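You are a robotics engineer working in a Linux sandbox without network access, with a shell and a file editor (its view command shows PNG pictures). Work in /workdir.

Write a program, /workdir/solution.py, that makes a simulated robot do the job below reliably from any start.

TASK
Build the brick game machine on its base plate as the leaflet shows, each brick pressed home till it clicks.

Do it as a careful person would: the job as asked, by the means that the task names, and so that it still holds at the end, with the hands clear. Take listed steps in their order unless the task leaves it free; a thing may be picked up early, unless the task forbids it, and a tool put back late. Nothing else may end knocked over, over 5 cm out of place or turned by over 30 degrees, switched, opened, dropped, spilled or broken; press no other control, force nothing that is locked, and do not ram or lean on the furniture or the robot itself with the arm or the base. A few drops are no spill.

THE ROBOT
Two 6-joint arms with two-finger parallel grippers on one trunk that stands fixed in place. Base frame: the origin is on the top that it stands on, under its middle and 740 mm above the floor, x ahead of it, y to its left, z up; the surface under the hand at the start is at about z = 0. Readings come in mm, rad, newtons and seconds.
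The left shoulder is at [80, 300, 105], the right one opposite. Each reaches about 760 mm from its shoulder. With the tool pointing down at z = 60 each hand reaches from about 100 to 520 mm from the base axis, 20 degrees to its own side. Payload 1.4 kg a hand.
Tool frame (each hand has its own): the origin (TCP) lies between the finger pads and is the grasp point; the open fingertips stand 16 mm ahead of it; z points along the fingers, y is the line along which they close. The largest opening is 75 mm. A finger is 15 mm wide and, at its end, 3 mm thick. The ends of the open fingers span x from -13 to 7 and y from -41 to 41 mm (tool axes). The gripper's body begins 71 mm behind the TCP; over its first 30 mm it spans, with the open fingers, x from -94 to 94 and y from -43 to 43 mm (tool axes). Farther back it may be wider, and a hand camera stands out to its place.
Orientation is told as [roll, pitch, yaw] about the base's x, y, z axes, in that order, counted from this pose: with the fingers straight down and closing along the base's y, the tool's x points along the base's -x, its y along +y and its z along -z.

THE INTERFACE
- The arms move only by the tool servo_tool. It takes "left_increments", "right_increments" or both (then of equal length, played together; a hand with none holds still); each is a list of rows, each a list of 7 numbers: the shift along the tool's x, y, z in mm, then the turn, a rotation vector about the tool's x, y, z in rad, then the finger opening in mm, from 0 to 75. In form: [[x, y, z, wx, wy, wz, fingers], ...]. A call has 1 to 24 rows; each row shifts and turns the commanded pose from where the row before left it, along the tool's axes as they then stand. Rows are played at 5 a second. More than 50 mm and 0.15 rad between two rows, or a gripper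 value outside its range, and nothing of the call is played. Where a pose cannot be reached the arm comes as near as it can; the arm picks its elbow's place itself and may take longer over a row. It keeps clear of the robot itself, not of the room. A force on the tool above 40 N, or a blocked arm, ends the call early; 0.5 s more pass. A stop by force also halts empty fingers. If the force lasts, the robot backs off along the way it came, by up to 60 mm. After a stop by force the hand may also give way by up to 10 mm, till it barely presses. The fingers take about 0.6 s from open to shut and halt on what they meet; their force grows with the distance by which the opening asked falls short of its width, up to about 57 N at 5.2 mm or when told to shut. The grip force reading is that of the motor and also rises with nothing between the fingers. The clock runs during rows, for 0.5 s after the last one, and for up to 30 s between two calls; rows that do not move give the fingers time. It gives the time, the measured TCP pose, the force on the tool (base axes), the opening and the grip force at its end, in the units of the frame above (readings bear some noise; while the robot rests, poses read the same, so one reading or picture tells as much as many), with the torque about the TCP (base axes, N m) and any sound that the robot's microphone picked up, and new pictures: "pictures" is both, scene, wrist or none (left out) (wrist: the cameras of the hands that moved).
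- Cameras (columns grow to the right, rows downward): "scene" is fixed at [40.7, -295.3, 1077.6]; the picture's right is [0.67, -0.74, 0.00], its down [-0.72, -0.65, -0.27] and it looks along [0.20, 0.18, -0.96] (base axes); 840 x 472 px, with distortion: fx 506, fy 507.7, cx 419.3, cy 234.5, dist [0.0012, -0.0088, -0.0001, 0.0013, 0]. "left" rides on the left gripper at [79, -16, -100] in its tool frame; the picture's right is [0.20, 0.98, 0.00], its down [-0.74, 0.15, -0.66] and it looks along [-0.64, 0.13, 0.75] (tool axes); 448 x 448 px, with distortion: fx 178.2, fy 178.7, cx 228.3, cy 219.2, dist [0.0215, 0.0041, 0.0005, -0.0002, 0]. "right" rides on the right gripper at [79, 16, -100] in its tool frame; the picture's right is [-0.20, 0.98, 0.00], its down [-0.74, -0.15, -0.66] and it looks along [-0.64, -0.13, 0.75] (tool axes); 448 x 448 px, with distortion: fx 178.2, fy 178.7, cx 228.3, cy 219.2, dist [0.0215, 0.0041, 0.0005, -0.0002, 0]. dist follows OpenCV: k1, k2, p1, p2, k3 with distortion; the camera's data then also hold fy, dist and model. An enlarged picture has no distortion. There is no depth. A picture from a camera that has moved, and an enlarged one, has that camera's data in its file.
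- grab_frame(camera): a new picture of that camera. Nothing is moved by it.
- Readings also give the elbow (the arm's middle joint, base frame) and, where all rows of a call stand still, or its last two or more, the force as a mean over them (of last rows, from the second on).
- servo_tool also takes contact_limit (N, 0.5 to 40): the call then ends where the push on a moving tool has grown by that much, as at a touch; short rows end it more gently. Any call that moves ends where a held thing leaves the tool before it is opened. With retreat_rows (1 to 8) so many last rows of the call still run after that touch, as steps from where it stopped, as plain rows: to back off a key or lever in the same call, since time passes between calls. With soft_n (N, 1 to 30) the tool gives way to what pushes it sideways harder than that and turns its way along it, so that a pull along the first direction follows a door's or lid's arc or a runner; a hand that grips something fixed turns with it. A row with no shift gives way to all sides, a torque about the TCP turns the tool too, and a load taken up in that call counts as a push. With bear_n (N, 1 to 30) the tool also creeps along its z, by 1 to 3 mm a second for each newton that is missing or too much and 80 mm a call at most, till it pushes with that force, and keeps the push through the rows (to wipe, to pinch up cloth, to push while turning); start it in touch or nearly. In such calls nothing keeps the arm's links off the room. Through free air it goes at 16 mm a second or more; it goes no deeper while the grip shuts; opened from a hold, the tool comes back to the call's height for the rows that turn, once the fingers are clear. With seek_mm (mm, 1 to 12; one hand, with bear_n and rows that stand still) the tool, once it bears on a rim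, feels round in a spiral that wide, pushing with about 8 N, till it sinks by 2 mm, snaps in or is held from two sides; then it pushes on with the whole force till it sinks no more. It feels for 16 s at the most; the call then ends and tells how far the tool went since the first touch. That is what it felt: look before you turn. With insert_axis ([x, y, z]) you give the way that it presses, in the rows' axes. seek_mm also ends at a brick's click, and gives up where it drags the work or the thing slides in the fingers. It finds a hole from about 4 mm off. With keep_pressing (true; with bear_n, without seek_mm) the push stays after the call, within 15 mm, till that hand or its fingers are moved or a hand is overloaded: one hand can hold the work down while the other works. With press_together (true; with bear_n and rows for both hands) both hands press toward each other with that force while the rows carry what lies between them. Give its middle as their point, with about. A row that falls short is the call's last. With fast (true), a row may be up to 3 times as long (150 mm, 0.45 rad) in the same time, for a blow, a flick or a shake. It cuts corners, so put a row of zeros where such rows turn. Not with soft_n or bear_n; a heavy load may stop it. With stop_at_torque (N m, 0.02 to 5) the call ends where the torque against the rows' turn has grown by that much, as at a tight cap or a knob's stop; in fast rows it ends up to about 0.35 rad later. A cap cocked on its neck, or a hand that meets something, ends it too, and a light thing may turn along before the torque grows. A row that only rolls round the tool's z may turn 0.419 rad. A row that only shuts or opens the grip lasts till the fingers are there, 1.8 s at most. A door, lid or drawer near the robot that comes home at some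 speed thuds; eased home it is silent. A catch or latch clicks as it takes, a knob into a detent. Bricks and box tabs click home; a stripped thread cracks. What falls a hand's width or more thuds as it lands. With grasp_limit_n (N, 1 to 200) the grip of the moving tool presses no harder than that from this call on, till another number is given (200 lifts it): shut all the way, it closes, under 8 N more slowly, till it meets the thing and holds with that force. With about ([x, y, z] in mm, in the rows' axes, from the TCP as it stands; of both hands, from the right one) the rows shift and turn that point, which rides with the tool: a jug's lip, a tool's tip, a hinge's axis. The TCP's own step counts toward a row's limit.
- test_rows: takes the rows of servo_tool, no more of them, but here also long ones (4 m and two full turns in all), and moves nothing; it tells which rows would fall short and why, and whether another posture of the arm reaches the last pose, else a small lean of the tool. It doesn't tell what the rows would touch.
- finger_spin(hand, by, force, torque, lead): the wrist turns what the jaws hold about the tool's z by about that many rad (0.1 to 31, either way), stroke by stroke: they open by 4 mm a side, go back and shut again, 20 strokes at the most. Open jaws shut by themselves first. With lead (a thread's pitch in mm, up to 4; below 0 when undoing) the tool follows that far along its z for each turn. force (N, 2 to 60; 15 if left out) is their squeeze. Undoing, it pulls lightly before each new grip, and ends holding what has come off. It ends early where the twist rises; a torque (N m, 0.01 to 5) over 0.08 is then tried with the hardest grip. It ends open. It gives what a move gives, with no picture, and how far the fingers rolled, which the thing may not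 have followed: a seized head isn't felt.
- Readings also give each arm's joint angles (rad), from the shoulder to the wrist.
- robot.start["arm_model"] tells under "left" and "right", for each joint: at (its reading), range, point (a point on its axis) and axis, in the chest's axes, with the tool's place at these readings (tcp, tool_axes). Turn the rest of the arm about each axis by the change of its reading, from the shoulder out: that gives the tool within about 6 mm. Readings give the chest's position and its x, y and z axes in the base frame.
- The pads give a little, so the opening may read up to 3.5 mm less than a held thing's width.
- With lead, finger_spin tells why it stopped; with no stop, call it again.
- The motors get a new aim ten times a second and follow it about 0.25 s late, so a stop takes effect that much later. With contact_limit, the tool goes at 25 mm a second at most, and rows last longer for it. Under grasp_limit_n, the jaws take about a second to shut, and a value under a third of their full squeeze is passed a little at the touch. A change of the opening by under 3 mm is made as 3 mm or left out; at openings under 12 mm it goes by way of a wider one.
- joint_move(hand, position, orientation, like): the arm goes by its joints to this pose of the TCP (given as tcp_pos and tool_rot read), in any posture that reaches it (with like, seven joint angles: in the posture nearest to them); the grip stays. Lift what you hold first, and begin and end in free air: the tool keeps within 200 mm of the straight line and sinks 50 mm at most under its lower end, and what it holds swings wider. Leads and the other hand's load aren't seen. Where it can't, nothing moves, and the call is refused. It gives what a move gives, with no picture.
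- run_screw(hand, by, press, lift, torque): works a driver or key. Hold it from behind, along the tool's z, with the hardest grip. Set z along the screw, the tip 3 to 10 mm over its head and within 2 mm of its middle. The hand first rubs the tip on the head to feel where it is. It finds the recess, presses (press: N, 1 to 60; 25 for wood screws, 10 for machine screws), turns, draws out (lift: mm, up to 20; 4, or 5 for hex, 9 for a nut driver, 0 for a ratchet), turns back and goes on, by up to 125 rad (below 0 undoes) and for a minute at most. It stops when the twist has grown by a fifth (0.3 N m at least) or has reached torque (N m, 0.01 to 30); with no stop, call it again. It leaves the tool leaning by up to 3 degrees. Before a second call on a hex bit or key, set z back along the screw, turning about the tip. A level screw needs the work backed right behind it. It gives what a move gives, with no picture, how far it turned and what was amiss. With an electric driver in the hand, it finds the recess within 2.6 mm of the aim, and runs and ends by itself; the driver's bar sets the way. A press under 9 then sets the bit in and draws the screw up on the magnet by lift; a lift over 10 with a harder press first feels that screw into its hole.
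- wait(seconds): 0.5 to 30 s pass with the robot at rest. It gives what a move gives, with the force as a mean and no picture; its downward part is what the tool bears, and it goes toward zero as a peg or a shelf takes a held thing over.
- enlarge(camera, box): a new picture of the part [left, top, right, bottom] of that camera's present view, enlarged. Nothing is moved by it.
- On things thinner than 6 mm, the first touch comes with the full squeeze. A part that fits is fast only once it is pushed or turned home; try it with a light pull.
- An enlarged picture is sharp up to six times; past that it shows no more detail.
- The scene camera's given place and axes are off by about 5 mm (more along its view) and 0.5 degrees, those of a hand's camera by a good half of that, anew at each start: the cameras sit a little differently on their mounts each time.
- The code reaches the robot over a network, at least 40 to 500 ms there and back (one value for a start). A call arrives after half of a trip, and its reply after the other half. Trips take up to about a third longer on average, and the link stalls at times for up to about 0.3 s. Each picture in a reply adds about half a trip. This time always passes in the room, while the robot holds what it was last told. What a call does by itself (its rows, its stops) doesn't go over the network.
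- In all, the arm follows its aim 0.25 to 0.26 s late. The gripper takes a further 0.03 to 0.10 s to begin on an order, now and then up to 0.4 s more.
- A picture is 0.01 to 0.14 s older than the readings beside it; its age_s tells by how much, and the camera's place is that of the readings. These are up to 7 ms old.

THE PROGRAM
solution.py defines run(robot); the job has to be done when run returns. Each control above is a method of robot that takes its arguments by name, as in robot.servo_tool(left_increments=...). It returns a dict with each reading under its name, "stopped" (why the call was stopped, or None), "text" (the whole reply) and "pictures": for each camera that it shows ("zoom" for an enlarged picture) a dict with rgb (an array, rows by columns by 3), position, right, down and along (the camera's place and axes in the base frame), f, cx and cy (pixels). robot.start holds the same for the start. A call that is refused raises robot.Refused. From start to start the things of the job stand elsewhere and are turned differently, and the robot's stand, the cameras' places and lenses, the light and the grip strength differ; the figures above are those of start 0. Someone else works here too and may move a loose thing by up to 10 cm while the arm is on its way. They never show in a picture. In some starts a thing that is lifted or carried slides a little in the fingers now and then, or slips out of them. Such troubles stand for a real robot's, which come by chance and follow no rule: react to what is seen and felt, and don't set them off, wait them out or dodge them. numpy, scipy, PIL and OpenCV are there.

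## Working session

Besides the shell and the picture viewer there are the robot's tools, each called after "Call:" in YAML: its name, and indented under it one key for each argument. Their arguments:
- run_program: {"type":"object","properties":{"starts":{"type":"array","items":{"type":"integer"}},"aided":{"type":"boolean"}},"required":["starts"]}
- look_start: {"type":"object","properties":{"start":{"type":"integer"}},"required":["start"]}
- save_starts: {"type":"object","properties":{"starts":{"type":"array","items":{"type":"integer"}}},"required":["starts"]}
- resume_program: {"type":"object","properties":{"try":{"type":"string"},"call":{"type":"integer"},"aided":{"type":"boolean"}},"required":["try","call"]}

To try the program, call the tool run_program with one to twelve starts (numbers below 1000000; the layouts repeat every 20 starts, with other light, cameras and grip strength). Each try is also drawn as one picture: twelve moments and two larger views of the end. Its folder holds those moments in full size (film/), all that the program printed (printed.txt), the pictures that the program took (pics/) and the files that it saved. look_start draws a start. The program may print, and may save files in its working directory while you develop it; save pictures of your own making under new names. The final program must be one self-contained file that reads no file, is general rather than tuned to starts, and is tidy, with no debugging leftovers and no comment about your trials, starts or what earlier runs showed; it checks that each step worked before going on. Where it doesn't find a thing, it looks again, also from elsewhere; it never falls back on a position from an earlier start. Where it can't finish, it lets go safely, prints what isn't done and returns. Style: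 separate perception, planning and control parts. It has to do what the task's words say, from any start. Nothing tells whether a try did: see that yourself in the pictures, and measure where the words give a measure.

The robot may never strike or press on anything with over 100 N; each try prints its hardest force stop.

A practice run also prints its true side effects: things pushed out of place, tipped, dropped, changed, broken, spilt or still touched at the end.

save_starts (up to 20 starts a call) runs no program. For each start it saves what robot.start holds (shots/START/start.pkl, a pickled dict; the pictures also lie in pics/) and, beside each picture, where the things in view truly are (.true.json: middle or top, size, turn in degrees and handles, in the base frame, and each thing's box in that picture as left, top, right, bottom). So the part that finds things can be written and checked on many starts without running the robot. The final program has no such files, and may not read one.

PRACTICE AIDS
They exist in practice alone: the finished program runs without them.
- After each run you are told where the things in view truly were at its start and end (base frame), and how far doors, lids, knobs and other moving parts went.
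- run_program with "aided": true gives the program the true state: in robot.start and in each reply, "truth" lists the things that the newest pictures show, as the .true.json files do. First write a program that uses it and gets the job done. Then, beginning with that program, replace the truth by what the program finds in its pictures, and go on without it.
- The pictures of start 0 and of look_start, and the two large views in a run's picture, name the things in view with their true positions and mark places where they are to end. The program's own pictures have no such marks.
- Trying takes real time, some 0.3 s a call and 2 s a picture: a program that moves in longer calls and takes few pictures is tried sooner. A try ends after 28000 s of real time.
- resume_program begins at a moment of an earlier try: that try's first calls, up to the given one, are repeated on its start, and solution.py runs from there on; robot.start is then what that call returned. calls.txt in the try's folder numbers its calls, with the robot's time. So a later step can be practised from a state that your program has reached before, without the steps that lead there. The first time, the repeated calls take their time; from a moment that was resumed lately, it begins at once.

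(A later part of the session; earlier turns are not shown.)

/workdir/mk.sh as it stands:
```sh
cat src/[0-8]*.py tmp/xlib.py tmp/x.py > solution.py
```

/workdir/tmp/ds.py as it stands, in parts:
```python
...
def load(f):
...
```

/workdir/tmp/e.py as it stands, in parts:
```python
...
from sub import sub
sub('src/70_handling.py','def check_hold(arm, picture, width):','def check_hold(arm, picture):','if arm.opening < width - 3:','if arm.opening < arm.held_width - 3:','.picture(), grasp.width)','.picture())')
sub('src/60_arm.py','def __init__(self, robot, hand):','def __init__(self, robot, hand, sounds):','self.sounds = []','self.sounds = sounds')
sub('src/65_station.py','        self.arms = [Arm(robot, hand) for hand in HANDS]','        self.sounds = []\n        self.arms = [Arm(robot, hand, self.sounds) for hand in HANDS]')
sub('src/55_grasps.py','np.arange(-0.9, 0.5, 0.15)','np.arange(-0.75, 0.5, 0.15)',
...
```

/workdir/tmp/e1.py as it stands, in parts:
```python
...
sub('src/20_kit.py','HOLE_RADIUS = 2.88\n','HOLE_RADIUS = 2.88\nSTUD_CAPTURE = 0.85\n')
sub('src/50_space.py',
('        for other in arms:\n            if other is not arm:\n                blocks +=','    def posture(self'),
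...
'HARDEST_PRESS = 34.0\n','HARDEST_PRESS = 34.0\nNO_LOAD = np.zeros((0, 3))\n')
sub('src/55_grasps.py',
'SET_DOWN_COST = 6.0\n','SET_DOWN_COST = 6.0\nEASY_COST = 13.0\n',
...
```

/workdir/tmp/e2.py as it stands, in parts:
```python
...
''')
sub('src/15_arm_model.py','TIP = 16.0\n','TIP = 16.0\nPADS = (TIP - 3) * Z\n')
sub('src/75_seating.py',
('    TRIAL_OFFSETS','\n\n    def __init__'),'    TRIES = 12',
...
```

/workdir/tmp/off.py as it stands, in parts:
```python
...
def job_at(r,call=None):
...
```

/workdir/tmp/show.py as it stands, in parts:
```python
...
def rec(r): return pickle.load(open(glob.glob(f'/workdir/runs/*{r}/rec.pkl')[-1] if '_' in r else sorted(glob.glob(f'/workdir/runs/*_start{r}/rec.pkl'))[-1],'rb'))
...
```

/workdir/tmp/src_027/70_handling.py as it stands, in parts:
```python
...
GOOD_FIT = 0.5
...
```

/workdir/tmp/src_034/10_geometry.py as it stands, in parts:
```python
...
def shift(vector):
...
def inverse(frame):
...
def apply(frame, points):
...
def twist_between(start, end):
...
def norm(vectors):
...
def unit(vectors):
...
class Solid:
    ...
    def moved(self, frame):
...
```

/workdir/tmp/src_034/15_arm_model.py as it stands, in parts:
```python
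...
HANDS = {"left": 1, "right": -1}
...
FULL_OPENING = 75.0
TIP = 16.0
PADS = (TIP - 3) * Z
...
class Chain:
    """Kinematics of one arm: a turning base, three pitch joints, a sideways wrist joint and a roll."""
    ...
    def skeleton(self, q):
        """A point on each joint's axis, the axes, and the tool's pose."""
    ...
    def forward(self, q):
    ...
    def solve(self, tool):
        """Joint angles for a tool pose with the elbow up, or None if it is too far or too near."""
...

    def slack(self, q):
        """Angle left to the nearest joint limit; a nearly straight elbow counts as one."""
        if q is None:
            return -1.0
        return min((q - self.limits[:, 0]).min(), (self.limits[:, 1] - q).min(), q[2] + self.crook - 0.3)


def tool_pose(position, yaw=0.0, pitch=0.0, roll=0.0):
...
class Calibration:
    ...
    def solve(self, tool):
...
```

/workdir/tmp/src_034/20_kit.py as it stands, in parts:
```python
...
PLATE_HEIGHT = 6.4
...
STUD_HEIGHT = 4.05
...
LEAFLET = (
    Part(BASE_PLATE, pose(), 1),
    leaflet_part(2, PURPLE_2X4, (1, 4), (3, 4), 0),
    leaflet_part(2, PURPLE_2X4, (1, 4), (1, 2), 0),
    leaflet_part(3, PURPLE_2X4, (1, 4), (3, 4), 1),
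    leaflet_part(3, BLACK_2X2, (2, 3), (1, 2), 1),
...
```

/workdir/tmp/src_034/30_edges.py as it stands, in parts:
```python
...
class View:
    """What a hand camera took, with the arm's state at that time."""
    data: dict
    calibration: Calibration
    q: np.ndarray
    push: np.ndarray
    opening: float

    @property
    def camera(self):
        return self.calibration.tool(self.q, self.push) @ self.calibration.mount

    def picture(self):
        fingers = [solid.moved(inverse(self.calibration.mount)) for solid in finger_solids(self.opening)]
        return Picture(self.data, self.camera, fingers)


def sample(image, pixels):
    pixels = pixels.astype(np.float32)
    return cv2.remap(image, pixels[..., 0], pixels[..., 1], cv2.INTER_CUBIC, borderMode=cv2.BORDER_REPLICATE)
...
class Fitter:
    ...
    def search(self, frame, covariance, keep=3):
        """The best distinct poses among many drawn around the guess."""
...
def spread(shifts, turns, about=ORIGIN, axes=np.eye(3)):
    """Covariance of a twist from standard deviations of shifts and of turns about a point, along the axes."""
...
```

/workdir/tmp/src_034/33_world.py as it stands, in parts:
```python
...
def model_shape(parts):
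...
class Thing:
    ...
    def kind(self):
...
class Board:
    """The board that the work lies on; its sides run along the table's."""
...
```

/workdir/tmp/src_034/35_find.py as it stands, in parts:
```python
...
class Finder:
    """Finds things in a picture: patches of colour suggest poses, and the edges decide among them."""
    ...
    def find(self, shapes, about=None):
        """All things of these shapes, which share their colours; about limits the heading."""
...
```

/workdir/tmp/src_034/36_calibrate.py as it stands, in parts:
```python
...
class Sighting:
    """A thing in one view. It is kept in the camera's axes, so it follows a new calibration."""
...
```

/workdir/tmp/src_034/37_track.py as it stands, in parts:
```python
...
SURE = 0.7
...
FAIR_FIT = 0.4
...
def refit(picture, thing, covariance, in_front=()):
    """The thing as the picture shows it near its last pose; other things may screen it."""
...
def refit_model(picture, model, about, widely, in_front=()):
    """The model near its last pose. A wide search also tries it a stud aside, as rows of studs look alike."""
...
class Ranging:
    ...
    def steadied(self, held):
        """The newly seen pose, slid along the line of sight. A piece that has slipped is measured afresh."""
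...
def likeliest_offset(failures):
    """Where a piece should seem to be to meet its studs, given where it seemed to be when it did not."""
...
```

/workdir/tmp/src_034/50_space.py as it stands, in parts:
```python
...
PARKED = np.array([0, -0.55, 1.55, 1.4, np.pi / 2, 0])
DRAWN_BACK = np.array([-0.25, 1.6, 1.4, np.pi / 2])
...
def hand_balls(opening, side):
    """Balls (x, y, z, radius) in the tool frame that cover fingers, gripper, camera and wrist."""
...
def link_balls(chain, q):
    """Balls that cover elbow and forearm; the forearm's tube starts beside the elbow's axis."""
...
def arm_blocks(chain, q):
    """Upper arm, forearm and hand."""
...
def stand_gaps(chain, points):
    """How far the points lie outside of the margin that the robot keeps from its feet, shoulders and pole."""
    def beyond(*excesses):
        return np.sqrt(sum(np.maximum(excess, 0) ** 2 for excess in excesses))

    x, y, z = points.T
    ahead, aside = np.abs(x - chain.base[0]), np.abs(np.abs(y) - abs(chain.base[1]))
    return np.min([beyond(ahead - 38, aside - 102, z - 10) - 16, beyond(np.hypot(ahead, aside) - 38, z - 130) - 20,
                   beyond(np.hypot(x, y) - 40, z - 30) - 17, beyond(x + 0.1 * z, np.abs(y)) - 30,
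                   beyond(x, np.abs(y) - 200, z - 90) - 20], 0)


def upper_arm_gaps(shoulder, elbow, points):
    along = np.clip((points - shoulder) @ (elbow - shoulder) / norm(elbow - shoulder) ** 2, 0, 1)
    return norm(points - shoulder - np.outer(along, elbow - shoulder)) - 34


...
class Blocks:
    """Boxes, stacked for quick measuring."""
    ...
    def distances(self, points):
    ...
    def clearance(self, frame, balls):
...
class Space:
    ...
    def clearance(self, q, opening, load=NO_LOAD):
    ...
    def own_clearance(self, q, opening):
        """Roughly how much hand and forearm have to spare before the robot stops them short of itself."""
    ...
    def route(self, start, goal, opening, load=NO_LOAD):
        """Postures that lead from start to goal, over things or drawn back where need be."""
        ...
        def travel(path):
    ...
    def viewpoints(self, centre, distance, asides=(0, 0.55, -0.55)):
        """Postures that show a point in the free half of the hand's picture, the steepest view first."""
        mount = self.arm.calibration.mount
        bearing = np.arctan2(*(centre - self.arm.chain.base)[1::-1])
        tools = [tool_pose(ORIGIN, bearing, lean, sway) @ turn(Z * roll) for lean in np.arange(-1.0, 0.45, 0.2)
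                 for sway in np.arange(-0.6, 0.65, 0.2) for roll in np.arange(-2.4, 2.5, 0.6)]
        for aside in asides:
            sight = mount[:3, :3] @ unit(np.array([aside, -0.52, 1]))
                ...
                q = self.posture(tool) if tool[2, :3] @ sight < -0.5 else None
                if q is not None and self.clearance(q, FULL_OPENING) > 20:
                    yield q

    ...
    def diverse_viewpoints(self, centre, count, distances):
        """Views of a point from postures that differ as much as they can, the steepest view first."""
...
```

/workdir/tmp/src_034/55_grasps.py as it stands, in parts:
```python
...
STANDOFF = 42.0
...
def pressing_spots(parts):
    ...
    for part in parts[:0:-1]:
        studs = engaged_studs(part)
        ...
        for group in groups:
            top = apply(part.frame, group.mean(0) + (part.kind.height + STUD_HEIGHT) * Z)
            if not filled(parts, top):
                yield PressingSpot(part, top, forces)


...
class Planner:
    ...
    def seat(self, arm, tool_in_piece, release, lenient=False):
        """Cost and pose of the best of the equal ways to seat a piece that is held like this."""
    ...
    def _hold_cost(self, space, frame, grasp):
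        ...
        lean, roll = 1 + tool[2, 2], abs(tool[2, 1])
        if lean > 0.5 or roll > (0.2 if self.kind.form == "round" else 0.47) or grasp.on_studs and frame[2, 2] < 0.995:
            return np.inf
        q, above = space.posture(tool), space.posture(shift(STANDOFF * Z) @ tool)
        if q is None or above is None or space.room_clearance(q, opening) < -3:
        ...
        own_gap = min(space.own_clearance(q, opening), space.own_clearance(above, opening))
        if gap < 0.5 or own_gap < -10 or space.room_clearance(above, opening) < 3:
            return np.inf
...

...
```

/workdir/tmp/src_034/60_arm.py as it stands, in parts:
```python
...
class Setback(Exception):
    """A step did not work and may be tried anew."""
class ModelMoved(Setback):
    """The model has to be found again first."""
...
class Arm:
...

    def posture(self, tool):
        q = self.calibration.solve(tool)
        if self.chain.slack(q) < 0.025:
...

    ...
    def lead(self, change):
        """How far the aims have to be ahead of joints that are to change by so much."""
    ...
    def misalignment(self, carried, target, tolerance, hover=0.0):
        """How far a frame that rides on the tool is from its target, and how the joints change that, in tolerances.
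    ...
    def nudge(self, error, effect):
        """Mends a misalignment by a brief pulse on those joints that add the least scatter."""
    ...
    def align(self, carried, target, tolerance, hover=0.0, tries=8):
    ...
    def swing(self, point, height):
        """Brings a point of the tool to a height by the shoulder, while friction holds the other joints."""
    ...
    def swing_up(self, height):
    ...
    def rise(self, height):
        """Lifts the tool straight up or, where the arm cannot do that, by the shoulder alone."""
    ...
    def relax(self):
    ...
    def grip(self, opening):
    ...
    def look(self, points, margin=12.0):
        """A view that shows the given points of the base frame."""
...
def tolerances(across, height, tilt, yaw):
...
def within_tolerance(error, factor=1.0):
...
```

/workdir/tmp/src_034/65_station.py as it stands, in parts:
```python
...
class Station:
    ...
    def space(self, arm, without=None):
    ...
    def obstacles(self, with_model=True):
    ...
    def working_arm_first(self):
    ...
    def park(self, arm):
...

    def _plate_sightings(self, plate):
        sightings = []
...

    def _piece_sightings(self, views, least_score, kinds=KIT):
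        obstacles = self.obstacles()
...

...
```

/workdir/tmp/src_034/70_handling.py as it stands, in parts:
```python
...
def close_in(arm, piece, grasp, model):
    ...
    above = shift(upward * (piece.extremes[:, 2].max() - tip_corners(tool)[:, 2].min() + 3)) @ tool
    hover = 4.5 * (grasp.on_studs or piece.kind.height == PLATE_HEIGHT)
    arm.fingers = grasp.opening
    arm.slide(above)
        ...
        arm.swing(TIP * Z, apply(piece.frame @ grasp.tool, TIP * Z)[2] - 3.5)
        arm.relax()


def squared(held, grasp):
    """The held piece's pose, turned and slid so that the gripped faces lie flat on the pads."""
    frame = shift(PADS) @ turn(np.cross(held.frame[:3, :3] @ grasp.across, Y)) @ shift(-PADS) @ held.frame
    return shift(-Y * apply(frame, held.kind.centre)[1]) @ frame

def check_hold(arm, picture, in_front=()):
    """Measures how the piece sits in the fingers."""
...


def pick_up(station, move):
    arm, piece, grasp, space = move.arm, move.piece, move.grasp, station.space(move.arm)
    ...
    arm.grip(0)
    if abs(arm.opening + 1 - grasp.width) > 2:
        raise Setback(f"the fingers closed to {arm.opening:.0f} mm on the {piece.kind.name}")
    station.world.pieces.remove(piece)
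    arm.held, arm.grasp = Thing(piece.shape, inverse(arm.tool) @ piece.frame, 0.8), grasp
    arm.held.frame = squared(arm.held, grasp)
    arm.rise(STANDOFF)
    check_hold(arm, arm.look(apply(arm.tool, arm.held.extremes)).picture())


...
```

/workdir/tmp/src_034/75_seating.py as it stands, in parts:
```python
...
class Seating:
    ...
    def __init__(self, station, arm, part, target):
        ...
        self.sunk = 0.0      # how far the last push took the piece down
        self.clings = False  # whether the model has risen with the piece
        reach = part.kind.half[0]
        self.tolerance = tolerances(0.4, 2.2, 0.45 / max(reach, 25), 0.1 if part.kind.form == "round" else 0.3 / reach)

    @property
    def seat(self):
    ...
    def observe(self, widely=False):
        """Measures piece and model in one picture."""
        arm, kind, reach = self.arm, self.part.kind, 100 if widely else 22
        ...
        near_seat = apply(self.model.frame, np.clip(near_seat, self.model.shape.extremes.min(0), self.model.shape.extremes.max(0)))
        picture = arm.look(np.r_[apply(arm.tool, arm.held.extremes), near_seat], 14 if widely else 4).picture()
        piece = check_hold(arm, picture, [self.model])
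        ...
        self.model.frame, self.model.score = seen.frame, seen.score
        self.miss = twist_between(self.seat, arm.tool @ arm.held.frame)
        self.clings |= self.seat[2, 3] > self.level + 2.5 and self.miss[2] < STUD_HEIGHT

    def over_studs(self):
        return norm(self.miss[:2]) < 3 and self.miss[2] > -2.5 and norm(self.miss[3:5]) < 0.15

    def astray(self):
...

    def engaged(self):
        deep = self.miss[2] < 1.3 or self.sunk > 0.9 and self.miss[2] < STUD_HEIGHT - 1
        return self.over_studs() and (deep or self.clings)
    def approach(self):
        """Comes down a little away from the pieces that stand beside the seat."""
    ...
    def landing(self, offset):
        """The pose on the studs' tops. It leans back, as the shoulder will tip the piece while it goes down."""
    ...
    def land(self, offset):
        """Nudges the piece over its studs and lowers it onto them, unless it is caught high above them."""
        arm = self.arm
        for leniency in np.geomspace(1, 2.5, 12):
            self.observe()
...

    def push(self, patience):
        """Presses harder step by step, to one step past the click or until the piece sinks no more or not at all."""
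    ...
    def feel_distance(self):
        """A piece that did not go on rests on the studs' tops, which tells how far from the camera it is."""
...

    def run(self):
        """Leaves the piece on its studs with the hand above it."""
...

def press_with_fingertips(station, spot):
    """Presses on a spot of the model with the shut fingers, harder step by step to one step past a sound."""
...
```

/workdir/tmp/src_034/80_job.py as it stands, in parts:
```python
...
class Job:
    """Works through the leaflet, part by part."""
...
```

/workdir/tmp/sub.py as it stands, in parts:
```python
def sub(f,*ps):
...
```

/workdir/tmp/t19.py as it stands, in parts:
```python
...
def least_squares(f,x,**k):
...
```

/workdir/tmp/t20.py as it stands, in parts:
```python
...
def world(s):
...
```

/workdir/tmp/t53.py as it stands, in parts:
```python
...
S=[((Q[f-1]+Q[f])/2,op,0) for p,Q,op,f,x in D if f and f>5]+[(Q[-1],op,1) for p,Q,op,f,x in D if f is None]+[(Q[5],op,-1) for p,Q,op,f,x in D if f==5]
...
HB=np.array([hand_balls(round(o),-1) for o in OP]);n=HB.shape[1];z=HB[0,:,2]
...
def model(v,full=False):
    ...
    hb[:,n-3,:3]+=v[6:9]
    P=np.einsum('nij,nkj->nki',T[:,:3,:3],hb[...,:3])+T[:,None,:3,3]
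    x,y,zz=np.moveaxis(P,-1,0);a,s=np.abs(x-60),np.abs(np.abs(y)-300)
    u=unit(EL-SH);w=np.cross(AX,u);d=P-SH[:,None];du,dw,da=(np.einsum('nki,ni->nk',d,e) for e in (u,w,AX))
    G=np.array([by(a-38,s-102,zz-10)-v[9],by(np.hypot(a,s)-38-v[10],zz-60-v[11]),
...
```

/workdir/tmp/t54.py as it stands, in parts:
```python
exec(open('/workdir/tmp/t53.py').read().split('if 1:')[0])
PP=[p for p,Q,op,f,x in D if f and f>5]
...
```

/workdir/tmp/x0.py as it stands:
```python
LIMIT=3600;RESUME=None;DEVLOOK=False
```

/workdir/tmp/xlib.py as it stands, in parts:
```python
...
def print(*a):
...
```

```bash
cd /workdir && cat > tmp/t55.py <<'E'
exec(open('/workdir/tmp/t53.py').read().split('if 1:')[0])
PP=[p for p,Q,op,f,x in D if f and f>5]
H0=np.array([[-2,2,3,12],[-12,6,-20,20],[-35,12,-45,28],[-70,15,-70,25],[-20,15,-75,25],[80,16,-120,25.]])
O0=np.array([[0,60,5,50],[0,0,30,42],[0,85,5,30.]])
v0=np.r_[H0.ravel(),O0[:,1:].ravel(),45,0,0,42]
def model(v,full=False):
    H=v[:24].reshape(6,4);O=np.c_[np.zeros(3),v[24:33].reshape(3,3)];ru,ow,sl,rs=v[33:]
    hb=np.repeat(np.r_[H[:5],H[:5]*[1,-1,1,1],H[5:]][None],len(S),0);hb[:,:3,1]+=OP[:,None]/2;hb[:,5:8,1]-=OP[:,None]/2
    P=np.einsum('nij,nkj->nki',T[:,:3,:3],hb[...,:3])+T[:,None,:3,3];L=np.abs(P-[60,-300,0])
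    u=unit(EL-SH);w=np.cross(AX,u);d=P-SH[:,None];du,dw,da=(np.einsum('nki,ni->nk',d,e) for e in (u,w,AX))
    G=np.array([norm(L-o[:3])-o[3] for o in O]+[np.sqrt(np.minimum(du,0)**2+(dw-ow)**2+da**2)-ru-sl*du/100,norm(d)-rs])-hb[...,3]
    return G if full else G.min((0,2))
def res(v):
    g=model(v);return np.r_[np.where(lab==0,g,np.minimum(g*lab,0)),np.repeat((v-v0)*.04,3)]
rg=np.random.default_rng(0)
R=[least_squares(res,v0+rg.normal(size=len(v0))*5*(i>0),loss='soft_l1',f_scale=1.5,max_nfev=60) for i in range(14)];print([round(r.cost) for r in R])
v=min(R,key=lambda r:r.cost).x;g=model(v);print(v[:24].reshape(6,4),v[24:33].reshape(3,3),v[33:]);print('new',np.percentile(g[lab==0],[0,2,10,25,50,75,90,98,100]),'free',np.percentile(g[lab==1],[0,5,20]),'bad',np.percentile(g[lab==-1],[80,95,100]))
G=model(v,1)[:,lab==0];o=G.min(2).argmin(0);k=G.min(0).argmin(1);k=np.where(k==10,5,k%5);gb=g[lab==0]
for key,c in collections.Counter(zip(o.tolist(),k.tolist())).most_common(14):
    m=(o==key[0])&(k==key[1]);print(key,c,np.percentile(gb[m],[0,10,50,90,100]))
for i in np.flatnonzero((lab==-1)&(g>5)): print(round(OP[i]),S[i][0],apply(T[i],TIP*Z).round(),round(g[i]))
E
python3 tmp/t55.py
```

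```text
[1215, 1208, 833, 1209, 1208, 2441, 1208, 1315, 1343, 1215, 1213, 5541, 1209, 1208]
[[   0.03   -0.99   11.39   22.28]
 [   3.96   13.17  -26.17   17.23]
 [ -29.07   -0.84  -42.82   37.17]
 [ -66.16   13.31  -73.69   19.45]
 [  -6.26   33.04  -74.31   22.78]
 [  87.1    20.54 -113.13   34.87]] [[  65.41   45.36   28.75]
 [   6.66   44.73   26.53]
 [ 250.83 -219.44  231.24]] [ 37.83  -9.42 -15.57  31.34]
new [-7.57 -4.67 -3.05 -1.68 -0.01  1.56  3.07  5.28  9.  ] free [-4.35 -1.72 -0.04] bad [-2.06  3.62 10.19]
(3, 5) 121 [-5.7  -3.45  0.3   3.14  6.63]
(0, 0) 95 [-7.01 -2.68  0.1   4.07  6.94]
(0, 1) 38 [-4.25 -2.19  0.14  2.59  5.27]
(3, 1) 29 [-3.85 -2.93 -0.11  1.76  2.71]
(1, 0) 26 [-2.59 -1.6   0.33  2.02  4.45]
(3, 4) 22 [-6.75 -3.26 -0.6   3.53  9.  ]
(0, 2) 18 [-3.52 -2.31 -0.17  2.92  3.84]
(4, 4) 17 [-1.64 -1.33  0.56  2.39  3.8 ]
(3, 2) 15 [-3.42 -1.92 -0.04  1.8   2.3 ]
(4, 5) 9 [-4.49 -3.81 -0.97  0.29  1.17]
(2, 0) 8 [-7.57 -6.9  -2.7   1.34  2.65]
(4, 1) 2 [-0.48 -0.46 -0.36 -0.27 -0.24]
(0, 4) 1 [-3.18 -3.18 -3.18 -3.18 -3.18]
(3, 0) 1 [-0.45 -0.45 -0.45 -0.45 -0.45]
0 [1.32 0.22 2.1  1.38 1.91 1.68] [ 120. -146.   15.] 9
0 [1.32 0.18 2.13 1.35 1.91 1.68] [ 120. -146.   15.] 9
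46 [-0.78 -0.24  2.52  1.18  1.32  0.76] [ 165. -300.   26.] 10
46 [ 1.7   0.1   2.26  1.19  1.8  -1.07] [ 120. -146.   20.] 5
46 [ 1.64  0.3   2.1   1.37  1.73 -1.19] [ 120. -146.   26.] 6
```

```bash
cd /workdir && cat > tmp/t56.py <<'E'
exec(open('/workdir/tmp/t53.py').read().split('if 1:')[0])
H0=np.array([[0,0,10,7],[0,10,-24,7],[-30,5,-45,20],[-66,15,-72,12],[-10,25,-75,15],[85,16,-113,22.]])
v0=np.r_[H0.ravel(),65,45,44,50,-5,-10,0,0]
def model(v,full=False):
    H=v[:24].reshape(6,4);L0,zc,rc,ru,ow,sl,hx,hz=v[24:]
    hb=np.repeat(np.r_[H[:5],H[:5]*[1,-1,1,1],H[5:]][None],len(S),0);hb[:,:3,1]+=OP[:,None]/2;hb[:,5:8,1]-=OP[:,None]/2
    P=np.einsum('nij,nkj->nki',T[:,:3,:3],hb[...,:3])+T[:,None,:3,3];L=np.abs(P-[60,-300,zc])
    u=unit(EL-SH);w=np.cross(AX,u);d=P-SH[:,None];du,dw,da=(np.einsum('nki,ni->nk',d,e) for e in (u,w,AX))
    G=np.array([norm(np.maximum(L-[hx,L0,hz],0))-rc,np.sqrt(np.minimum(du,0)**2+(dw-ow)**2+da**2)-ru-sl*du/100])-hb[...,3]
    return G if full else G.min((0,2))
def res(v):
    g=model(v);return np.r_[np.where(lab==0,g,np.minimum(g*lab,0)),np.repeat((v-v0)*.06,3)]
rg=np.random.default_rng(0)
R=[least_squares(res,v0+rg.normal(size=len(v0))*4*(i>0),loss='soft_l1',f_scale=1.5,max_nfev=60) for i in range(8)];print([round(r.cost) for r in R])
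v=min(R,key=lambda r:r.cost).x;g=model(v);print(v[:24].reshape(6,4),v[24:]);print('new',np.percentile(g[lab==0],[0,2,10,25,50,75,90,98,100]),'free',np.percentile(g[lab==1],[0,5,20]),'bad',np.percentile(g[lab==-1],[80,95,100]))
def model(v,full=False):
    L0,zc,rc,ru,ow,sl,hx,hz,cam,tip=v
    hb=HB.copy();hb[:,-3,3]+=cam;hb[:,:n-22,3]+=tip*np.interp(z[:n-22],[-52,16],[0,1])
    P=np.einsum('nij,nkj->nki',T[:,:3,:3],hb[...,:3])+T[:,None,:3,3];L=np.abs(P-[60,-300,zc])
    u=unit(EL-SH);w=np.cross(AX,u);d=P-SH[:,None];du,dw,da=(np.einsum('nki,ni->nk',d,e) for e in (u,w,AX))
    G=np.array([norm(np.maximum(L-[hx,L0,hz],0))-rc,np.sqrt(np.minimum(du,0)**2+(dw-ow)**2+da**2)-ru-sl*du/100])-hb[...,3]
    return G if full else G.min((0,2))
v0=np.array([65,45,44,40,0,0,0,0,0,0.])
v=least_squares(res,v0,loss='soft_l1',f_scale=1.5,max_nfev=60).x;g=model(v);print(v);print('new',np.percentile(g[lab==0],[0,2,10,25,50,75,90,98,100]),'free',np.percentile(g[lab==1],[0,5,20]),'bad',np.percentile(g[lab==-1],[80,95,100]))
G=model(v,1)[:,lab==0];o=G.min(2).argmin(0);k=G.min(0).argmin(1);gb=g[lab==0]
for key,c in collections.Counter(zip(o.tolist(),z[k].tolist())).most_common(9):
    m=(o==key[0])&(z[k]==key[1]);print(key,c,np.percentile(gb[m],[0,10,50,90,100]))
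E
python3 tmp/t56.py
```

```text
[1203, 1202, 1202, 1201, 1200, 1208, 1204, 1202]
[[  -0.32   -0.12   10.17    6.79]
 [   3.41   12.8   -26.63    3.12]
 [ -30.42   -0.    -42.51   21.96]
 [ -66.     15.    -72.     12.  ]
 [  -5.82   32.47  -67.57    6.62]
 [  87.11   20.71 -111.47   21.23]] [ 77.44  43.98  30.79  50.87  -8.38 -17.43  10.93   0.9 ]
new [-8.76 -5.28 -3.23 -1.69 -0.06  1.53  2.86  4.93  9.61] free [-3.26 -1.72 -0.06] bad [-1.33 38.29 58.05]
[ 76.82  43.18  26.42  38.29  -2.07 -16.97  10.01  -0.41   7.67   4.71]
new [-9.37 -5.08 -3.35 -1.65  0.06  1.42  3.08  8.17  9.76] free [-2.2  -1.44  0.09] bad [-0.75 37.98 60.87]
(1, -107.0) 129 [-5.77 -3.31 -0.2   6.16  9.76]
(0, 16.0) 74 [-9.37 -3.92 -0.28  2.47  3.61]
(1, -70.0) 39 [-6.99 -4.12 -0.96  1.58  2.86]
(0, -18.0) 31 [-5.1  -2.06  0.21  2.6   3.9 ]
(1, -52.0) 23 [-1.85 -1.32 -0.18  1.15  2.28]
(0, -29.0) 16 [-3.21 -2.36 -0.15  1.56  2.44]
(0, -9.0) 15 [-2.07 -1.47  0.42  2.43  4.  ]
(0, 13.0) 15 [-5.31 -4.96 -0.2   1.9   7.71]
(0, -2.0) 13 [-5.23 -3.18 -0.84  3.32  5.32]
```

```bash
cd /workdir && cat tmp/sub.py && python3 - <<'E'
import sys;sys.path.insert(0,'tmp')
from sub import sub
sub('src/50_space.py',
'''    return np.min([beyond(ahead - 38, aside - 102, z - 10) - 16, beyond(np.hypot(ahead, aside) - 38, z - 130) - 20,
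''','''    return np.min([beyond(ahead - 37, aside - 101, z - 10) - 7, beyond(ahead - 5, aside - 77, np.abs(z - 43)) - 35,
''','''    return norm(points - shoulder - np.outer(along, elbow - shoulder)) - 34
''','''    return norm(points - shoulder - np.outer(along, elbow - shoulder)) - np.interp(along, [0, 0.5], [37, 24])
''')
E
cat > tmp/x.py <<'E'
LIMIT=9e9;RESUME=None;DEVLOOK=False
def run(robot):
    j=Job(robot);st=j.station
    for a in j.arms: st.park(a)
    out=[];rg=np.random.default_rng(1);j.world.board=Board(np.array([220.,-400]),np.array([520.,400]))
    def ask(a,tag,Q):
        mid=np.r_[Q[0][0]*.5,DRAWN_BACK,Q[0][5]]
        Q=[*np.linspace(a.aim,mid,3),*np.linspace(mid,Q[0],4)[1:-1],*Q]
        P=[a.chain.forward(x) for x in Q]
        try: x=robot.test_rows(**{a.hand+'_increments':[[*twist_between(u,v).tolist(),a.fingers] for u,v in zip(P,P[1:])]})['text']
        except robot.Refused as e: x='REF'+str(e)
        out.append(((tag,a.hand),Q,a.opening,x))
    for a in j.arms:
        sp=st.space(a)
        for c in [(160,-40),(160,40),(100,-100),(100,100),(140,290*a.side),(120,430*a.side),(200,0),(110,0),(300,-200),(300,200),(120,200*a.side)]:
            for q in sp.diverse_viewpoints(np.array([*c,10.]),5,(240,300,380)):
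                m=np.r_[q[0]*.6,DRAWN_BACK,q[5]];ask(a,'view',list(np.linspace(.5*(q+m),q+a.lead(q-m),19)))
        for op in (75,30):
            a.grip(op);a.grip(op);k=0
            while k<110:
                T=tool_pose([rg.uniform(40,160),rg.uniform(-100,150)*a.side,rg.choice([20,25,60,120,200])],rg.uniform(-3.1,3.1),rg.uniform(-.8,.8),rg.uniform(-.5,.5))
                q=a.chain.solve(T)
                if a.chain.slack(q)<.05:continue
                e=np.eye(6)[0]*a.side*a.chain.mirror
                c=[sp.own_clearance(q+e*t,op) for t in np.arange(0,.8,.02)]
                if c[0]>-10 or max(c)<55:continue
                t1=.02*np.argmax(np.array(c)>-12);t0=.02*np.argmax(np.array(c)>=55);k+=1
                ask(a,'pole',[q+e*t for t in np.linspace(t0,t1-.06,19)])
        a.grip(75)
    pickle.dump((robot.start['arm_model'],robot.start['chest position'],out),open('tr.pkl','wb'))
E
sh mk.sh
```

```text
def sub(f,*ps):
    s=open(f).read()
    for a,b in zip(ps[::2],ps[1::2]):
        if isinstance(a,tuple):
            i=s.index(a[0]);j=s.index(a[1],i) if a[1] else len(s);s=s[:i]+b+s[j:]
        else:
            assert a in s,a;s=s.replace(a,b)
    open(f,'w').write(s)
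```

Call:
run_program:
  starts: [4]

```text
start 4: the program ran to its end; ended at 111 s after 560 calls; force stops 0; side effects: none; picture: runs/036_start4/film.png
truly, at the start (base frame, mm): grey base plate middle [381.0, -220.0, 14.0], turned -79.0 degrees; purple two-by-four brick middle [344.0, 196.0, 17.0], turned -180.0 degrees; purple two-by-four brick middle [508.0, 108.0, 21.0], turned -21.0 degrees; black two-by-two brick middle [340.0, 131.0, 21.0], turned 77.0 degrees; purple two-by-four brick middle [457.0, 201.0, 18.0], turned 73.0 degrees; purple one-by-two brick middle [94.0, -429.0, 12.0], turned 9.0 degrees; purple one-by-two brick middle [135.0, -310.0, 12.0], turned 59.0 degrees; purple two-by-four brick middle [489.0, -247.0, 21.0], turned -84.0 degrees; purple two-by-four brick middle [363.0, -84.0, 21.0], turned 48.0 degrees; purple one-by-four brick middle [151.0, -543.0, 12.0], turned 91.0 degrees; teal two-by-four sloped brick middle [418.0, -545.0, 21.0], turned -175.0 degrees; black two-by-four building plate middle [383.0, -462.0, 14.0], turned 125.0 degrees; red round brick middle [113.0, -54.0, 12.0], turned 41.0 degrees; white one-by-two building plate middle [154.0, -9.0, 5.0], turned -173.0 degrees; teal two-by-four brick middle [359.0, -343.0, 21.0], turned 89.0 degrees; yellow two-by-four brick middle [347.0, -557.0, 21.0], turned -9.0 degrees
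truly, at the end (base frame, mm): grey base plate middle [381.0, -220.0, 14.0], turned -79.0 degrees; purple two-by-four brick middle [344.0, 196.0, 17.0], turned -180.0 degrees; purple two-by-four brick middle [508.0, 108.0, 21.0], turned -21.0 degrees; black two-by-two brick middle [340.0, 131.0, 21.0], turned 77.0 degrees; purple two-by-four brick middle [457.0, 201.0, 18.0], turned 73.0 degrees; purple one-by-two brick middle [94.0, -429.0, 12.0], turned 9.0 degrees; purple one-by-two brick middle [135.0, -310.0, 12.0], turned 59.0 degrees; purple two-by-four brick middle [489.0, -247.0, 21.0], turned -84.0 degrees; purple two-by-four brick middle [363.0, -84.0, 21.0], turned 48.0 degrees; purple one-by-four brick middle [151.0, -543.0, 12.0], turned 91.0 degrees; teal two-by-four sloped brick middle [418.0, -545.0, 21.0], turned -175.0 degrees; black two-by-four building plate middle [383.0, -462.0, 14.0], turned 125.0 degrees; red round brick middle [113.0, -54.0, 12.0], turned 41.0 degrees; white one-by-two building plate middle [154.0, -9.0, 5.0], turned -173.0 degrees; teal two-by-four brick middle [359.0, -343.0, 21.0], turned 89.0 degrees; yellow two-by-four brick middle [347.0, -557.0, 21.0], turned -9.0 degrees
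```

```bash
cd /workdir && cp tmp/x0.py tmp/x.py && cat > tmp/t57.py <<'E'
exec(open('/workdir/tmp/dev.py').read())
import re,collections
M,C,out=pickle.load(open('runs/036_start4/tr.pkl','rb'));CH={h:Chain(M[h],np.round(C),HANDS[h]) for h in HANDS}
D=[]
for p,Q,op,x in out:
    m=re.search(r"short: rows? ([\d, ]+)",x);rows=[int(r) for r in re.findall(r'\d+',m[1])] if m else []
    early=[r for r in rows if r<5];rows=[r for r in rows if r>=5];D.append((p,Q,op,min(rows) if rows else None,x,early))
def balls(h,q,op):
    hb=hand_balls(round(op),HANDS[h]);return np.r_[np.c_[apply(CH[h].forward(q),hb[:,:3]),hb[:,3]],link_balls(CH[h],q)[2:]],np.r_[hb[:,2],[-300,-301,-302,-303,-304]]
def gaps(h,q,op):
    b,z=balls(h,q,op);(_,s,e,*_),_,_=CH[h].skeleton(q);o=Blocks(arm_blocks(CH[[k for k in CH if k!=h][0]],PARKED))
    G=np.array([stand_gaps(CH[h],b[:,:3]),np.where(z>-300,upper_arm_gaps(s,e,b[:,:3]),999),o.distances(b[:,:3])])-b[:,3];i=np.unravel_index(G.argmin(),G.shape);return G.min(),i[0],z[i[1]],b[i[1]].round(),G.min(1).round()
if __name__=='__main__':
    print(collections.Counter((d[0],d[3] is None,d[3]==5,bool(d[5])) for d in D));print(collections.Counter(w for d in D for w in set(re.findall(r'row \d+: ([^;]*);',d[4]))))
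    for p,Q,op,f,x,e in D:
        if p[0]=='view' and f: print(p,f,e,Q[f],CH[p[1]].forward(Q[f])[:3,3].round(),*gaps(p[1],Q[f],op)[1:])
    G=collections.defaultdict(list)
    for p,Q,op,f,x,e in D:
        if p[0]=='pole' and f and f>5:
            g=gaps(p[1],(Q[f-1]+Q[f])/2,op);G[g[1],'tip' if g[2]>-10 else 'fing' if g[2]>-60 else g[2],min(2,int(g[3][2]//60))].append(g[0])
    for k,v in sorted(G.items(),key=lambda k:-len(k[1]))[:20]: print(*k,len(v),np.percentile(v,[0,10,50,90,100]).round())
E
python3 tmp/t57.py
```

```text
Counter({(('pole', 'left'), False, False, False): 135, (('pole', 'right'), False, False, False): 126, (('pole', 'right'), True, False, False): 94, (('pole', 'left'), True, False, False): 85, (('view', 'right'), True, False, False): 54, (('view', 'left'), True, False, False): 52})
Counter({"the arm would meet the robot's body": 261})
0 -107.0 1 49 [-30. -16.  -3.   6.  11.]
0 fing 1 43 [-23. -18.  -7.   1.   6.]
0 fing 0 33 [-20.  -9.  -6.  -1.   1.]
0 -205.0 2 31 [-28. -25. -16. -10.  -4.]
0 -107.0 2 29 [-23. -19. -16. -12.  -7.]
0 tip 0 18 [-18. -14.  -6.  -1.   4.]
0 -107.0 0 13 [-29. -12.  -4.  -0.   3.]
0 -95.0 1 10 [-20. -14.  -8.   4.   4.]
0 fing 2 7 [-27. -23. -17. -14. -13.]
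0 -95.0 0 7 [-22. -22. -13.  -5.  -4.]
0 -166.0 2 5 [-25. -24. -18. -11. -10.]
0 -70.0 1 4 [-23. -23. -22.  -3.   4.]
0 -95.0 2 4 [-22. -21. -13.  -3.  -2.]
0 -70.0 0 3 [-8. -8. -5. -1.  0.]
0 -70.0 2 2 [-27. -26. -21. -15. -14.]
0 -120.0 2 1 [-17. -17. -17. -17. -17.]
0 -302.0 2 1 [-24. -24. -24. -24. -24.]
0 -166.0 1 1 [-25. -25. -25. -25. -25.]
```

```bash
cd /workdir && cat tmp/off.py; cat > tmp/t58.py <<'E'
exec(open('/workdir/tmp/off.py').read())
R=pickle.load(open('runs/034_start279/rec.pkl','rb'))
for i in range(151,156):print(i,R['views'][i]['hand'],R['views'][i]['q'])
j=job_at('279',442);j=j[0] if isinstance(j,tuple) else j
a=j.arms[1];sp=j.station.space(a)
for q in sp.diverse_viewpoints(np.array([170,-20,20.]),3,(240,300,380)):
    P=[R['views'][153]['q'],*sp.route(R['views'][153]['q'],q,75)];print(q,len(P))
    for u,v in zip(P,P[1:]):print('   ',[round(sp.own_clearance(x+.85*a.lead(v-u),75)) for x in np.linspace(u,v,16)])
E
python3 tmp/t58.py; sed -n 498,506p runs/034_start279/calls.txt | cut -c1-200; grep -h SHORT runs/034_start2{71,79}/dev.txt | cut -c1-220 | head -8
```

```text
exec(open('/workdir/tmp/show.py').read().split("if __name__")[0])
class Fake:
    Refused=KeyError
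    def __init__(s,start): s.start=start
def job_at(r,call=None):
    R=rec(r);j=Job(Fake(R['start']));ks=sorted(R['snaps']);k=ks[0] if call is None else max(c for c in ks if c<=call);S=R['snaps'][k]
    for a,d in zip(j.arms,S['arms']):
        d=dict(d);a.calibration.mount=d.pop('mount');a.calibration.offsets=d.pop('offsets');a.__dict__.update(d)
    w=j.world;w.board=Board(S['board'],S['board']+BOARD_SIZE);w.model=Thing(model_shape(LEAFLET[:S['model'][1]]),S['model'][0])
    w.pieces=[Thing(piece_shape(KN[n]),f,.8) for n,f in S['pieces']]
    j.R=R
    return j
def desc(t): return f"{t.kind.name} {t.centre.round()} y{np.degrees(heading(t.frame)):.0f} t{np.degrees(np.arccos(np.clip(t.frame[2,2],-1,1))):.0f} s{t.score:.2f}"
151 left [ 1.02  0.21  1.68  1.24  0.81 -1.48]
152 right [0.74 0.05 1.63 1.39 1.28 1.26]
153 right [ 1.86 -0.68  2.3   1.04  1.87 -1.88]
154 right [ 1.   -0.29  1.57  1.43  1.87 -1.88]
155 right [ 0.65 -0.44  1.63  1.41  1.52 -1.12]
[0.71 0.08 1.76 1.21 1.28 1.29] 3
    [38, 40, 41, 42, 43, 44, 45, 46, 47, 48, 48, 48, 48, 48, 48, 48]
    [49, 36, 25, 37, 57, 54, 41, 44, 67, 77, 90, 105, 97, 99, 123, 165]
[ 1.74 -0.66  2.45  0.81  1.85 -1.95] 2
    [30, 29, 28, 27, 26, 25, 24, 24, 23, 23, 22, 22, 21, 21, 20, 19]
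[ 0.27 -0.97  2.81  0.54  0.81  1.16] 3
    [32, 23, 30, 63, 84, 83, 90, 85, 77, 78, 91, 112, 137, 156, 159, 166]
    [168, 165, 161, 156, 149, 141, 133, 123, 114, 106, 99, 93, 83, 71, 54, 37]
498 633.9 s servo_tool
499 634.0 s enlarge
500 642.4 s servo_tool
501 643.2 s joint_move
502 644.4 s servo_tool
503 646.3 s servo_tool
504 647.1 s joint_move
505 648.4 s servo_tool
506 649.2 s servo_tool
[1001 c571 v173] SHORT ["right hand out of reach, approached as far as the arm can: row 13 (row 13: the arm would meet the robot's body; short by 2.0 mm and 0.07 rad)"] ['travel', '_go', 'follow']
[1008 c575 v173] SHORT ["right hand out of reach, approached as far as the arm can: row 1 (row 1: the arm would meet the robot's body; short by 3.0 mm and 0.052 rad)"] ['travel', '_go', 'follow']
[1016 c580 v173] SHORT ["right hand out of reach, approached as far as the arm can: row 1 (row 1: the arm would meet the robot's body; short by 9.0 mm and 0.14 rad)"] ['travel', '_go', 'follow']
[1228 c664 v206] SHORT ["right hand out of reach, approached as far as the arm can: row 15 (row 15: the arm would meet the robot's body; short by 3.0 mm and 0.14 rad)"] ['travel', '_go', 'follow']
[1234 c667 v206] SHORT ["right hand out of reach, approached as far as the arm can: row 1 (row 1: the arm would meet the robot's body; short by 3.0 mm and 0.105 rad)"] ['travel', '_go', 'follow']
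[1239 c670 v206] SHORT ["right hand out of reach, approached as far as the arm can: row 1 (row 1: the arm would meet the robot's body; short by 6.0 mm and 0.122 rad)"] ['travel', '_go', 'follow']
[1575 c780 v247] SHORT ["right hand out of reach, approached as far as the arm can: row 15 (row 15: the arm would meet the robot's body; short by 2.0 mm and 0.105 rad)"] ['travel', '_go', 'follow']
[1580 c783 v247] SHORT ["right hand out of reach, approached as far as the arm can: row 1 (row 1: the arm would meet the robot's body; short by 3.0 mm and 0.07 rad)"] ['travel', '_go', 'follow']
```

```bash
cd /workdir && sed -n 1,30p src/30_edges.py && sed -n 62,97p src/20_kit.py && python3 - <<'E'
import sys;sys.path.insert(0,'tmp')
from sub import sub
# A: model first, trust the last hold on the studs, guard
sub('src/70_handling.py',
('def check_hold(','def pick_up('),
'''def measure_hold(arm, picture, in_front=()):
    """Measures how the piece sits in the fingers, and tells whether the picture shows that."""
    if not arm.has_load:
        raise Setback(f"the {arm.held.kind.name} is not in the fingers")
    flat = not arm.grasp.on_studs and arm.opening < arm.grasp.width + 1
    frame = squared(arm.held, arm.grasp) if flat else arm.held.frame
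    piece, axes, pads = Thing(arm.held.shape, arm.tool @ frame), frame[:3, :3].T, apply(inverse(frame), PADS)
    seen = refit(picture, piece, spread([1, 0.5, 0.7], [0.01, 0.03, 0.02], pads, axes), in_front)
    if seen.score < max(arm.held.score - 0.08, GOOD_FIT):
        turns = np.maximum([0.04, 0.2, 0.06], 0.4 * norm(arm.grasp.skew))
        seen = max(seen, refit(picture, piece, spread([4, 1, 4], turns, pads, axes), in_front), key=lambda thing: thing.score)
    if seen.score >= FAIR_FIT:
        arm.held = Thing(seen.shape, inverse(arm.tool) @ seen.frame, min(seen.score, 0.8))
    return seen.score >= FAIR_FIT


''',
'''    if abs(arm.opening + 1 - grasp.width) > 2:
''','''    if not -3 < arm.opening - grasp.width < 1 + 22 * norm(grasp.skew):
''',
'''    arm.held.frame = squared(arm.held, grasp)
    arm.rise(STANDOFF)
    check_hold(arm, arm.look(apply(arm.tool, arm.held.extremes)).picture())
''','''    if arm.opening < grasp.width + 1:
        arm.held.frame = squared(arm.held, grasp)
    arm.rise(STANDOFF)
    if not measure_hold(arm, arm.look(arm.load.extremes).picture()):
        raise Setback(f"the {piece.kind.name} sits askew in the fingers")
''',
'''    hover = 4.5 * (grasp.on_studs or piece.kind.height == PLATE_HEIGHT)
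''','''    shallow = grasp.on_studs or piece.kind.height == PLATE_HEIGHT
    hover = 4.5 * (shallow and arm.chain.swings_steeply(piece.centre))
''',
'''        arm.relax()


def squared''','''        arm.relax()
    elif shallow:
        arm.align(tips, shift(-1.5 * Z) @ piece.frame @ grasp.tool @ tips, tolerances(2, 0.8, 0.04, 0.05), tries=3)


def squared''')
sub('src/15_arm_model.py','''    def slack(self, q):
''','''    def swings_steeply(self, point):
        """Whether the shoulder moves a point mainly up and down, which it does not close to the arm's foot."""
        return norm((point - self.base)[:2]) > 185

    def slack(self, q):
''')
sub('src/55_grasps.py',
'''        if lean > 0.5 or roll > (0.2 if self.kind.form == "round" else 0.47) or grasp.on_studs and frame[2, 2] < 0.995:
            return np.inf
''','''        if lean > 0.5 or roll > (0.2 if self.kind.form == "round" else 0.47):
            return np.inf
        if grasp.on_studs and (frame[2, 2] < 0.995 or not space.arm.chain.swings_steeply(frame[:3, 3])):
            return np.inf
''','own_gap < -10','own_gap < -5',
'''            top = apply(part.frame, group.mean(0) + (part.kind.height + STUD_HEIGHT) * Z)
''','''            top = apply(part.frame, np.clip(group.mean(0), part.kind.studs.min(0), part.kind.studs.max(0)) + STUD_HEIGHT * Z)
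''')
sub('src/60_arm.py','''    def posture(self, tool):
''','''    @property
    def load(self):
        """The held piece in the base frame."""
        return Thing(self.held.shape, self.tool @ self.held.frame)

    @property
    def has_load(self):
        return self.held is not None and self.opening > self.grasp.width - 3

    def posture(self, tool):
''')
sub('src/50_space.py','''                if q is not None and self.clearance(q, FULL_OPENING) > 20:
''','''                if q is not None and q[1] > -0.7 and q[2] < 2.5 and self.clearance(q, FULL_OPENING) > 20:
''')
sub('src/75_seating.py',
('        picture = arm.look(np.r_[apply(arm.tool, arm.held.extremes), near_seat]','    def over_studs'),
'''        picture = arm.look(np.r_[arm.load.extremes, near_seat], 14 if widely else 4).picture()
        seen = refit_model(picture, self.model, self.target[:3, 3], widely, [arm.load] * arm.has_load)
        if seen.score < GOOD_FIT and not widely:
            return self.observe(True)
        if seen.score < GOOD_FIT:
            raise ModelMoved("the model is not where it was")
        self.model.frame, self.model.score = seen.frame, seen.score
        self.miss = twist_between(self.seat, arm.load.frame)
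        if measure_hold(arm, picture, [self.model]):
            arm.held.frame = self.ranging.steadied(arm.held)
            self.miss = twist_between(self.seat, arm.load.frame)
        elif self.miss[2] > STUD_HEIGHT + 1:
            raise Setback(f"the {kind.name} sits askew in the fingers")
        self.clings |= self.seat[2, 3] > self.level + 2.5 and self.miss[2] < STUD_HEIGHT

''',
'"""Measures piece and model in one picture."""','"""Measures model and piece in one picture. Down on its studs, the piece may be hidden by its neighbours."""',
'''        self.clings = False  # whether the model has risen with the piece
''','''        self.clings = False  # whether the model has risen with the piece
        self.touches = False  # whether the piece was last seen on the model
        self.drifts = []     # how far each landing ended from where it was foreseen
        self.heard = len(arm.sounds)
''',
'''    def engaged(self):
''','''    def clicked(self):
        return self.arm.sounds[self.heard:][-1:] == ["click"]

    def engaged(self):
''',
('''        arm = self.arm
        for leniency in np.geomspace''','    def push('),
'''        arm, aim = self.arm, offset - np.sum(self.drifts, 0) / (len(self.drifts) + 0.7)
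        for tries_left, leniency in zip(range(11, -1, -1), np.geomspace(1, 2.5, 12)):
            self.observe()
            self.touches = self.miss[2] < STUD_HEIGHT
            if self.astray() and leniency > 1.1:
                return
            self.level = min(self.level, self.seat[2, 3] + 0.5)
            error, effect = arm.misalignment(arm.held.frame, self.landing(aim), self.tolerance, self.HOVER)
            if within_tolerance(error, leniency) or self.engaged() or not tries_left:
                break
            arm.nudge(error, effect)
        foreseen, self.touches = aim - (error * self.tolerance)[:2] @ self.seat[:2, :2], True
        self.lower()
        self.observe()
        self.drifts.append(np.clip(self.miss[:2] - foreseen, -1.5, 1.5))

    def lower(self):
        self.arm.swing(self.arm.held.frame[:3, 3], min(self.seat[2, 3], self.level + 1) + min(self.miss[2], STUD_HEIGHT) - 1.2)

''',
'''        self.miss = twist_between(self.seat, arm.tool @ arm.held.frame)

    def let_go''','''        self.miss = twist_between(self.seat, arm.load.frame)

    def caught(self):
        """Whether the piece is on its studs in spite of a setback, so that lifting it would lift the model."""
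        if self.clicked() or not self.touches:
            return self.touches
        self.arm.relax()
        self.arm.swing_up(6)
        self.observe(True)
        if self.engaged():
            self.lower()
        return self.engaged()

    def let_go''',
('    def run(self):','def press_with_fingertips'),
'''    def put_on(self):
        arm, failures = self.arm, []
        for _ in range(self.TRIES):
            if self.astray():
                self.approach()
            self.sunk, self.heard, offset = 0.0, len(arm.sounds), likeliest_offset(failures)
            self.land(offset)
            if self.engaged() or norm(self.miss[:2] - offset) < 1.2 and not self.astray():
                self.push(len(failures))
                if self.engaged() or self.clicked() and self.miss[2] < STUD_HEIGHT / 2:
                    return
                if not self.over_studs():
                    raise ModelMoved("the model gave way")
                self.feel_distance()
                failures.append(self.miss[:2])
                arm.relax()
            arm.swing_up(self.HOVER + 0.5)
        raise Setback(f"the {self.part.kind.name} does not go onto its studs")

    def run(self):
        """Leaves the piece on its studs with the hand above it."""
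        try:
            self.put_on()
        except Setback:
            if not (self.arm.has_load and self.caught()):
                raise
        self.let_go()


''')
# B: the base plate may be moved while the arms are calibrated on it
sub('src/65_station.py',
('    def _plate_sightings','    def _piece_sightings'),
'''    def _plate_sightings(self, plate, arm, count):
        sightings = []
        for q in sorted(self.space(arm).diverse_viewpoints(plate.centre, count, (200, 260, 320, 380)), key=lambda q: q[5]):
            self.travel(arm, q)
            view = arm.look(plate.extremes, 25)
            found = Finder(view.picture(), None, self.obstacles(False)).find([plate.shape])
            sightings += [Sighting(view, thing) for thing in found if thing.score > SURE]
        return sightings

    def _calibrate_on_plate(self, views):
        """Sightings of the base plate by both arms. The first arm looks again at the end, in case it was moved."""
        plates = [thing for view in views
                  for thing in Finder(view.picture(), None, self.obstacles(False)).find([model_shape(LEAFLET[:1])])]
        for plate in sorted(plates, key=lambda thing: -thing.score)[:3]:
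            first, second = self.working_arm_first()
            sightings = self._plate_sightings(plate, first, 5) + self._plate_sightings(plate, second, 6)
            if len(sightings) >= 5:
                break
        else:
            raise Setback("the base plate was not found")
        self.travel(first, sightings[0].view.q)
        return sightings

''')
E
```

```text
# =============================================================================
# Perception: fitting brick models to the edges in a picture
# =============================================================================

EDGE, SMOOTH, RIM, STUD_FOOT = range(4)
DIRECTIONS = 16


def camera_frame(data):
    return pose(rot(rotvec(np.array([data["right"], data["down"], data["along"]]).T)), data["position"])


class Picture:
    """An enlarged picture with its camera's pose and the solids, in the camera's axes, that screen its view."""

    def __init__(self, data, frame, screens=()):
        self.frame, self.screens = frame, list(screens)
        self.rgb = np.ascontiguousarray(data["rgb"])
        self.f = data["f"]
        self.centre = np.array([data["cx"], data["cy"]])
        self.size = np.array(self.rgb.shape[1::-1])
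        self.smooth = cv2.GaussianBlur(self.rgb.astype(np.float32), (0, 0), 0.8)
        self.slopes = [cv2.Sobel(self.smooth, -1, *order, scale=1 / 8) for order in ((1, 0), (0, 1))]
        self.grain = max(0.25, float(np.median(norm(self.slopes[0][::3, ::3]))))
        self._edge_maps = {}

    def halved(self):
    """A piece at its place in the frame of the base plate."""
    kind: Kind
    frame: np.ndarray
    step: int = 0


def leaflet_part(step, kind, columns, rows, bricks_below, plates_below=0):
    """Columns count 0 to 5 from the left, rows 0 to 5 from the machine's front."""
    position = [(np.mean(columns) - 2.5) * PITCH, (np.mean(rows) - 2.5) * PITCH,
                bricks_below * BRICK_HEIGHT + (1 + plates_below) * PLATE_HEIGHT]
    runs_backward = np.ptp(rows) > np.ptp(columns)
    return Part(kind, pose(rot(Z * np.pi / 2 * runs_backward), position), step)


# Within a step the rear piece comes first, so that the front one does not hide it from the camera.
LEAFLET = (
    Part(BASE_PLATE, pose(), 1),
    leaflet_part(2, PURPLE_2X4, (1, 4), (3, 4), 0),
    leaflet_part(2, PURPLE_2X4, (1, 4), (1, 2), 0),
    leaflet_part(3, PURPLE_2X4, (1, 4), (3, 4), 1),
    leaflet_part(3, BLACK_2X2, (2, 3), (1, 2), 1),
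    leaflet_part(4, PURPLE_1X2, (1, 1), (1, 2), 1),
    leaflet_part(4, PURPLE_1X2, (4, 4), (1, 2), 1),
    leaflet_part(5, PURPLE_2X4, (1, 2), (1, 4), 2),
    leaflet_part(5, PURPLE_2X4, (3, 4), (1, 4), 2),
    leaflet_part(6, PURPLE_1X4, (1, 4), (4, 4), 3),
    leaflet_part(6, TEAL_SLOPE, (1, 4), (2, 3), 3),
    leaflet_part(7, BLACK_PLATE, (1, 4), (0, 1), 3),
    leaflet_part(8, WHITE_PLATE, (3, 4), (0, 0), 3, 1),
    leaflet_part(8, RED_ROUND, (1, 1), (0, 0), 3, 1),
    leaflet_part(9, TEAL_2X4, (1, 4), (3, 4), 4),
    leaflet_part(10, PURPLE_1X4, (1, 4), (4, 4), 5),
    leaflet_part(10, YELLOW_2X4, (1, 4), (2, 3), 5),
    leaflet_part(11, PURPLE_PLATE, (1, 4), (3, 4), 6),
)
KIT = collections.Counter(part.kind for part in LEAFLET[1:])
```

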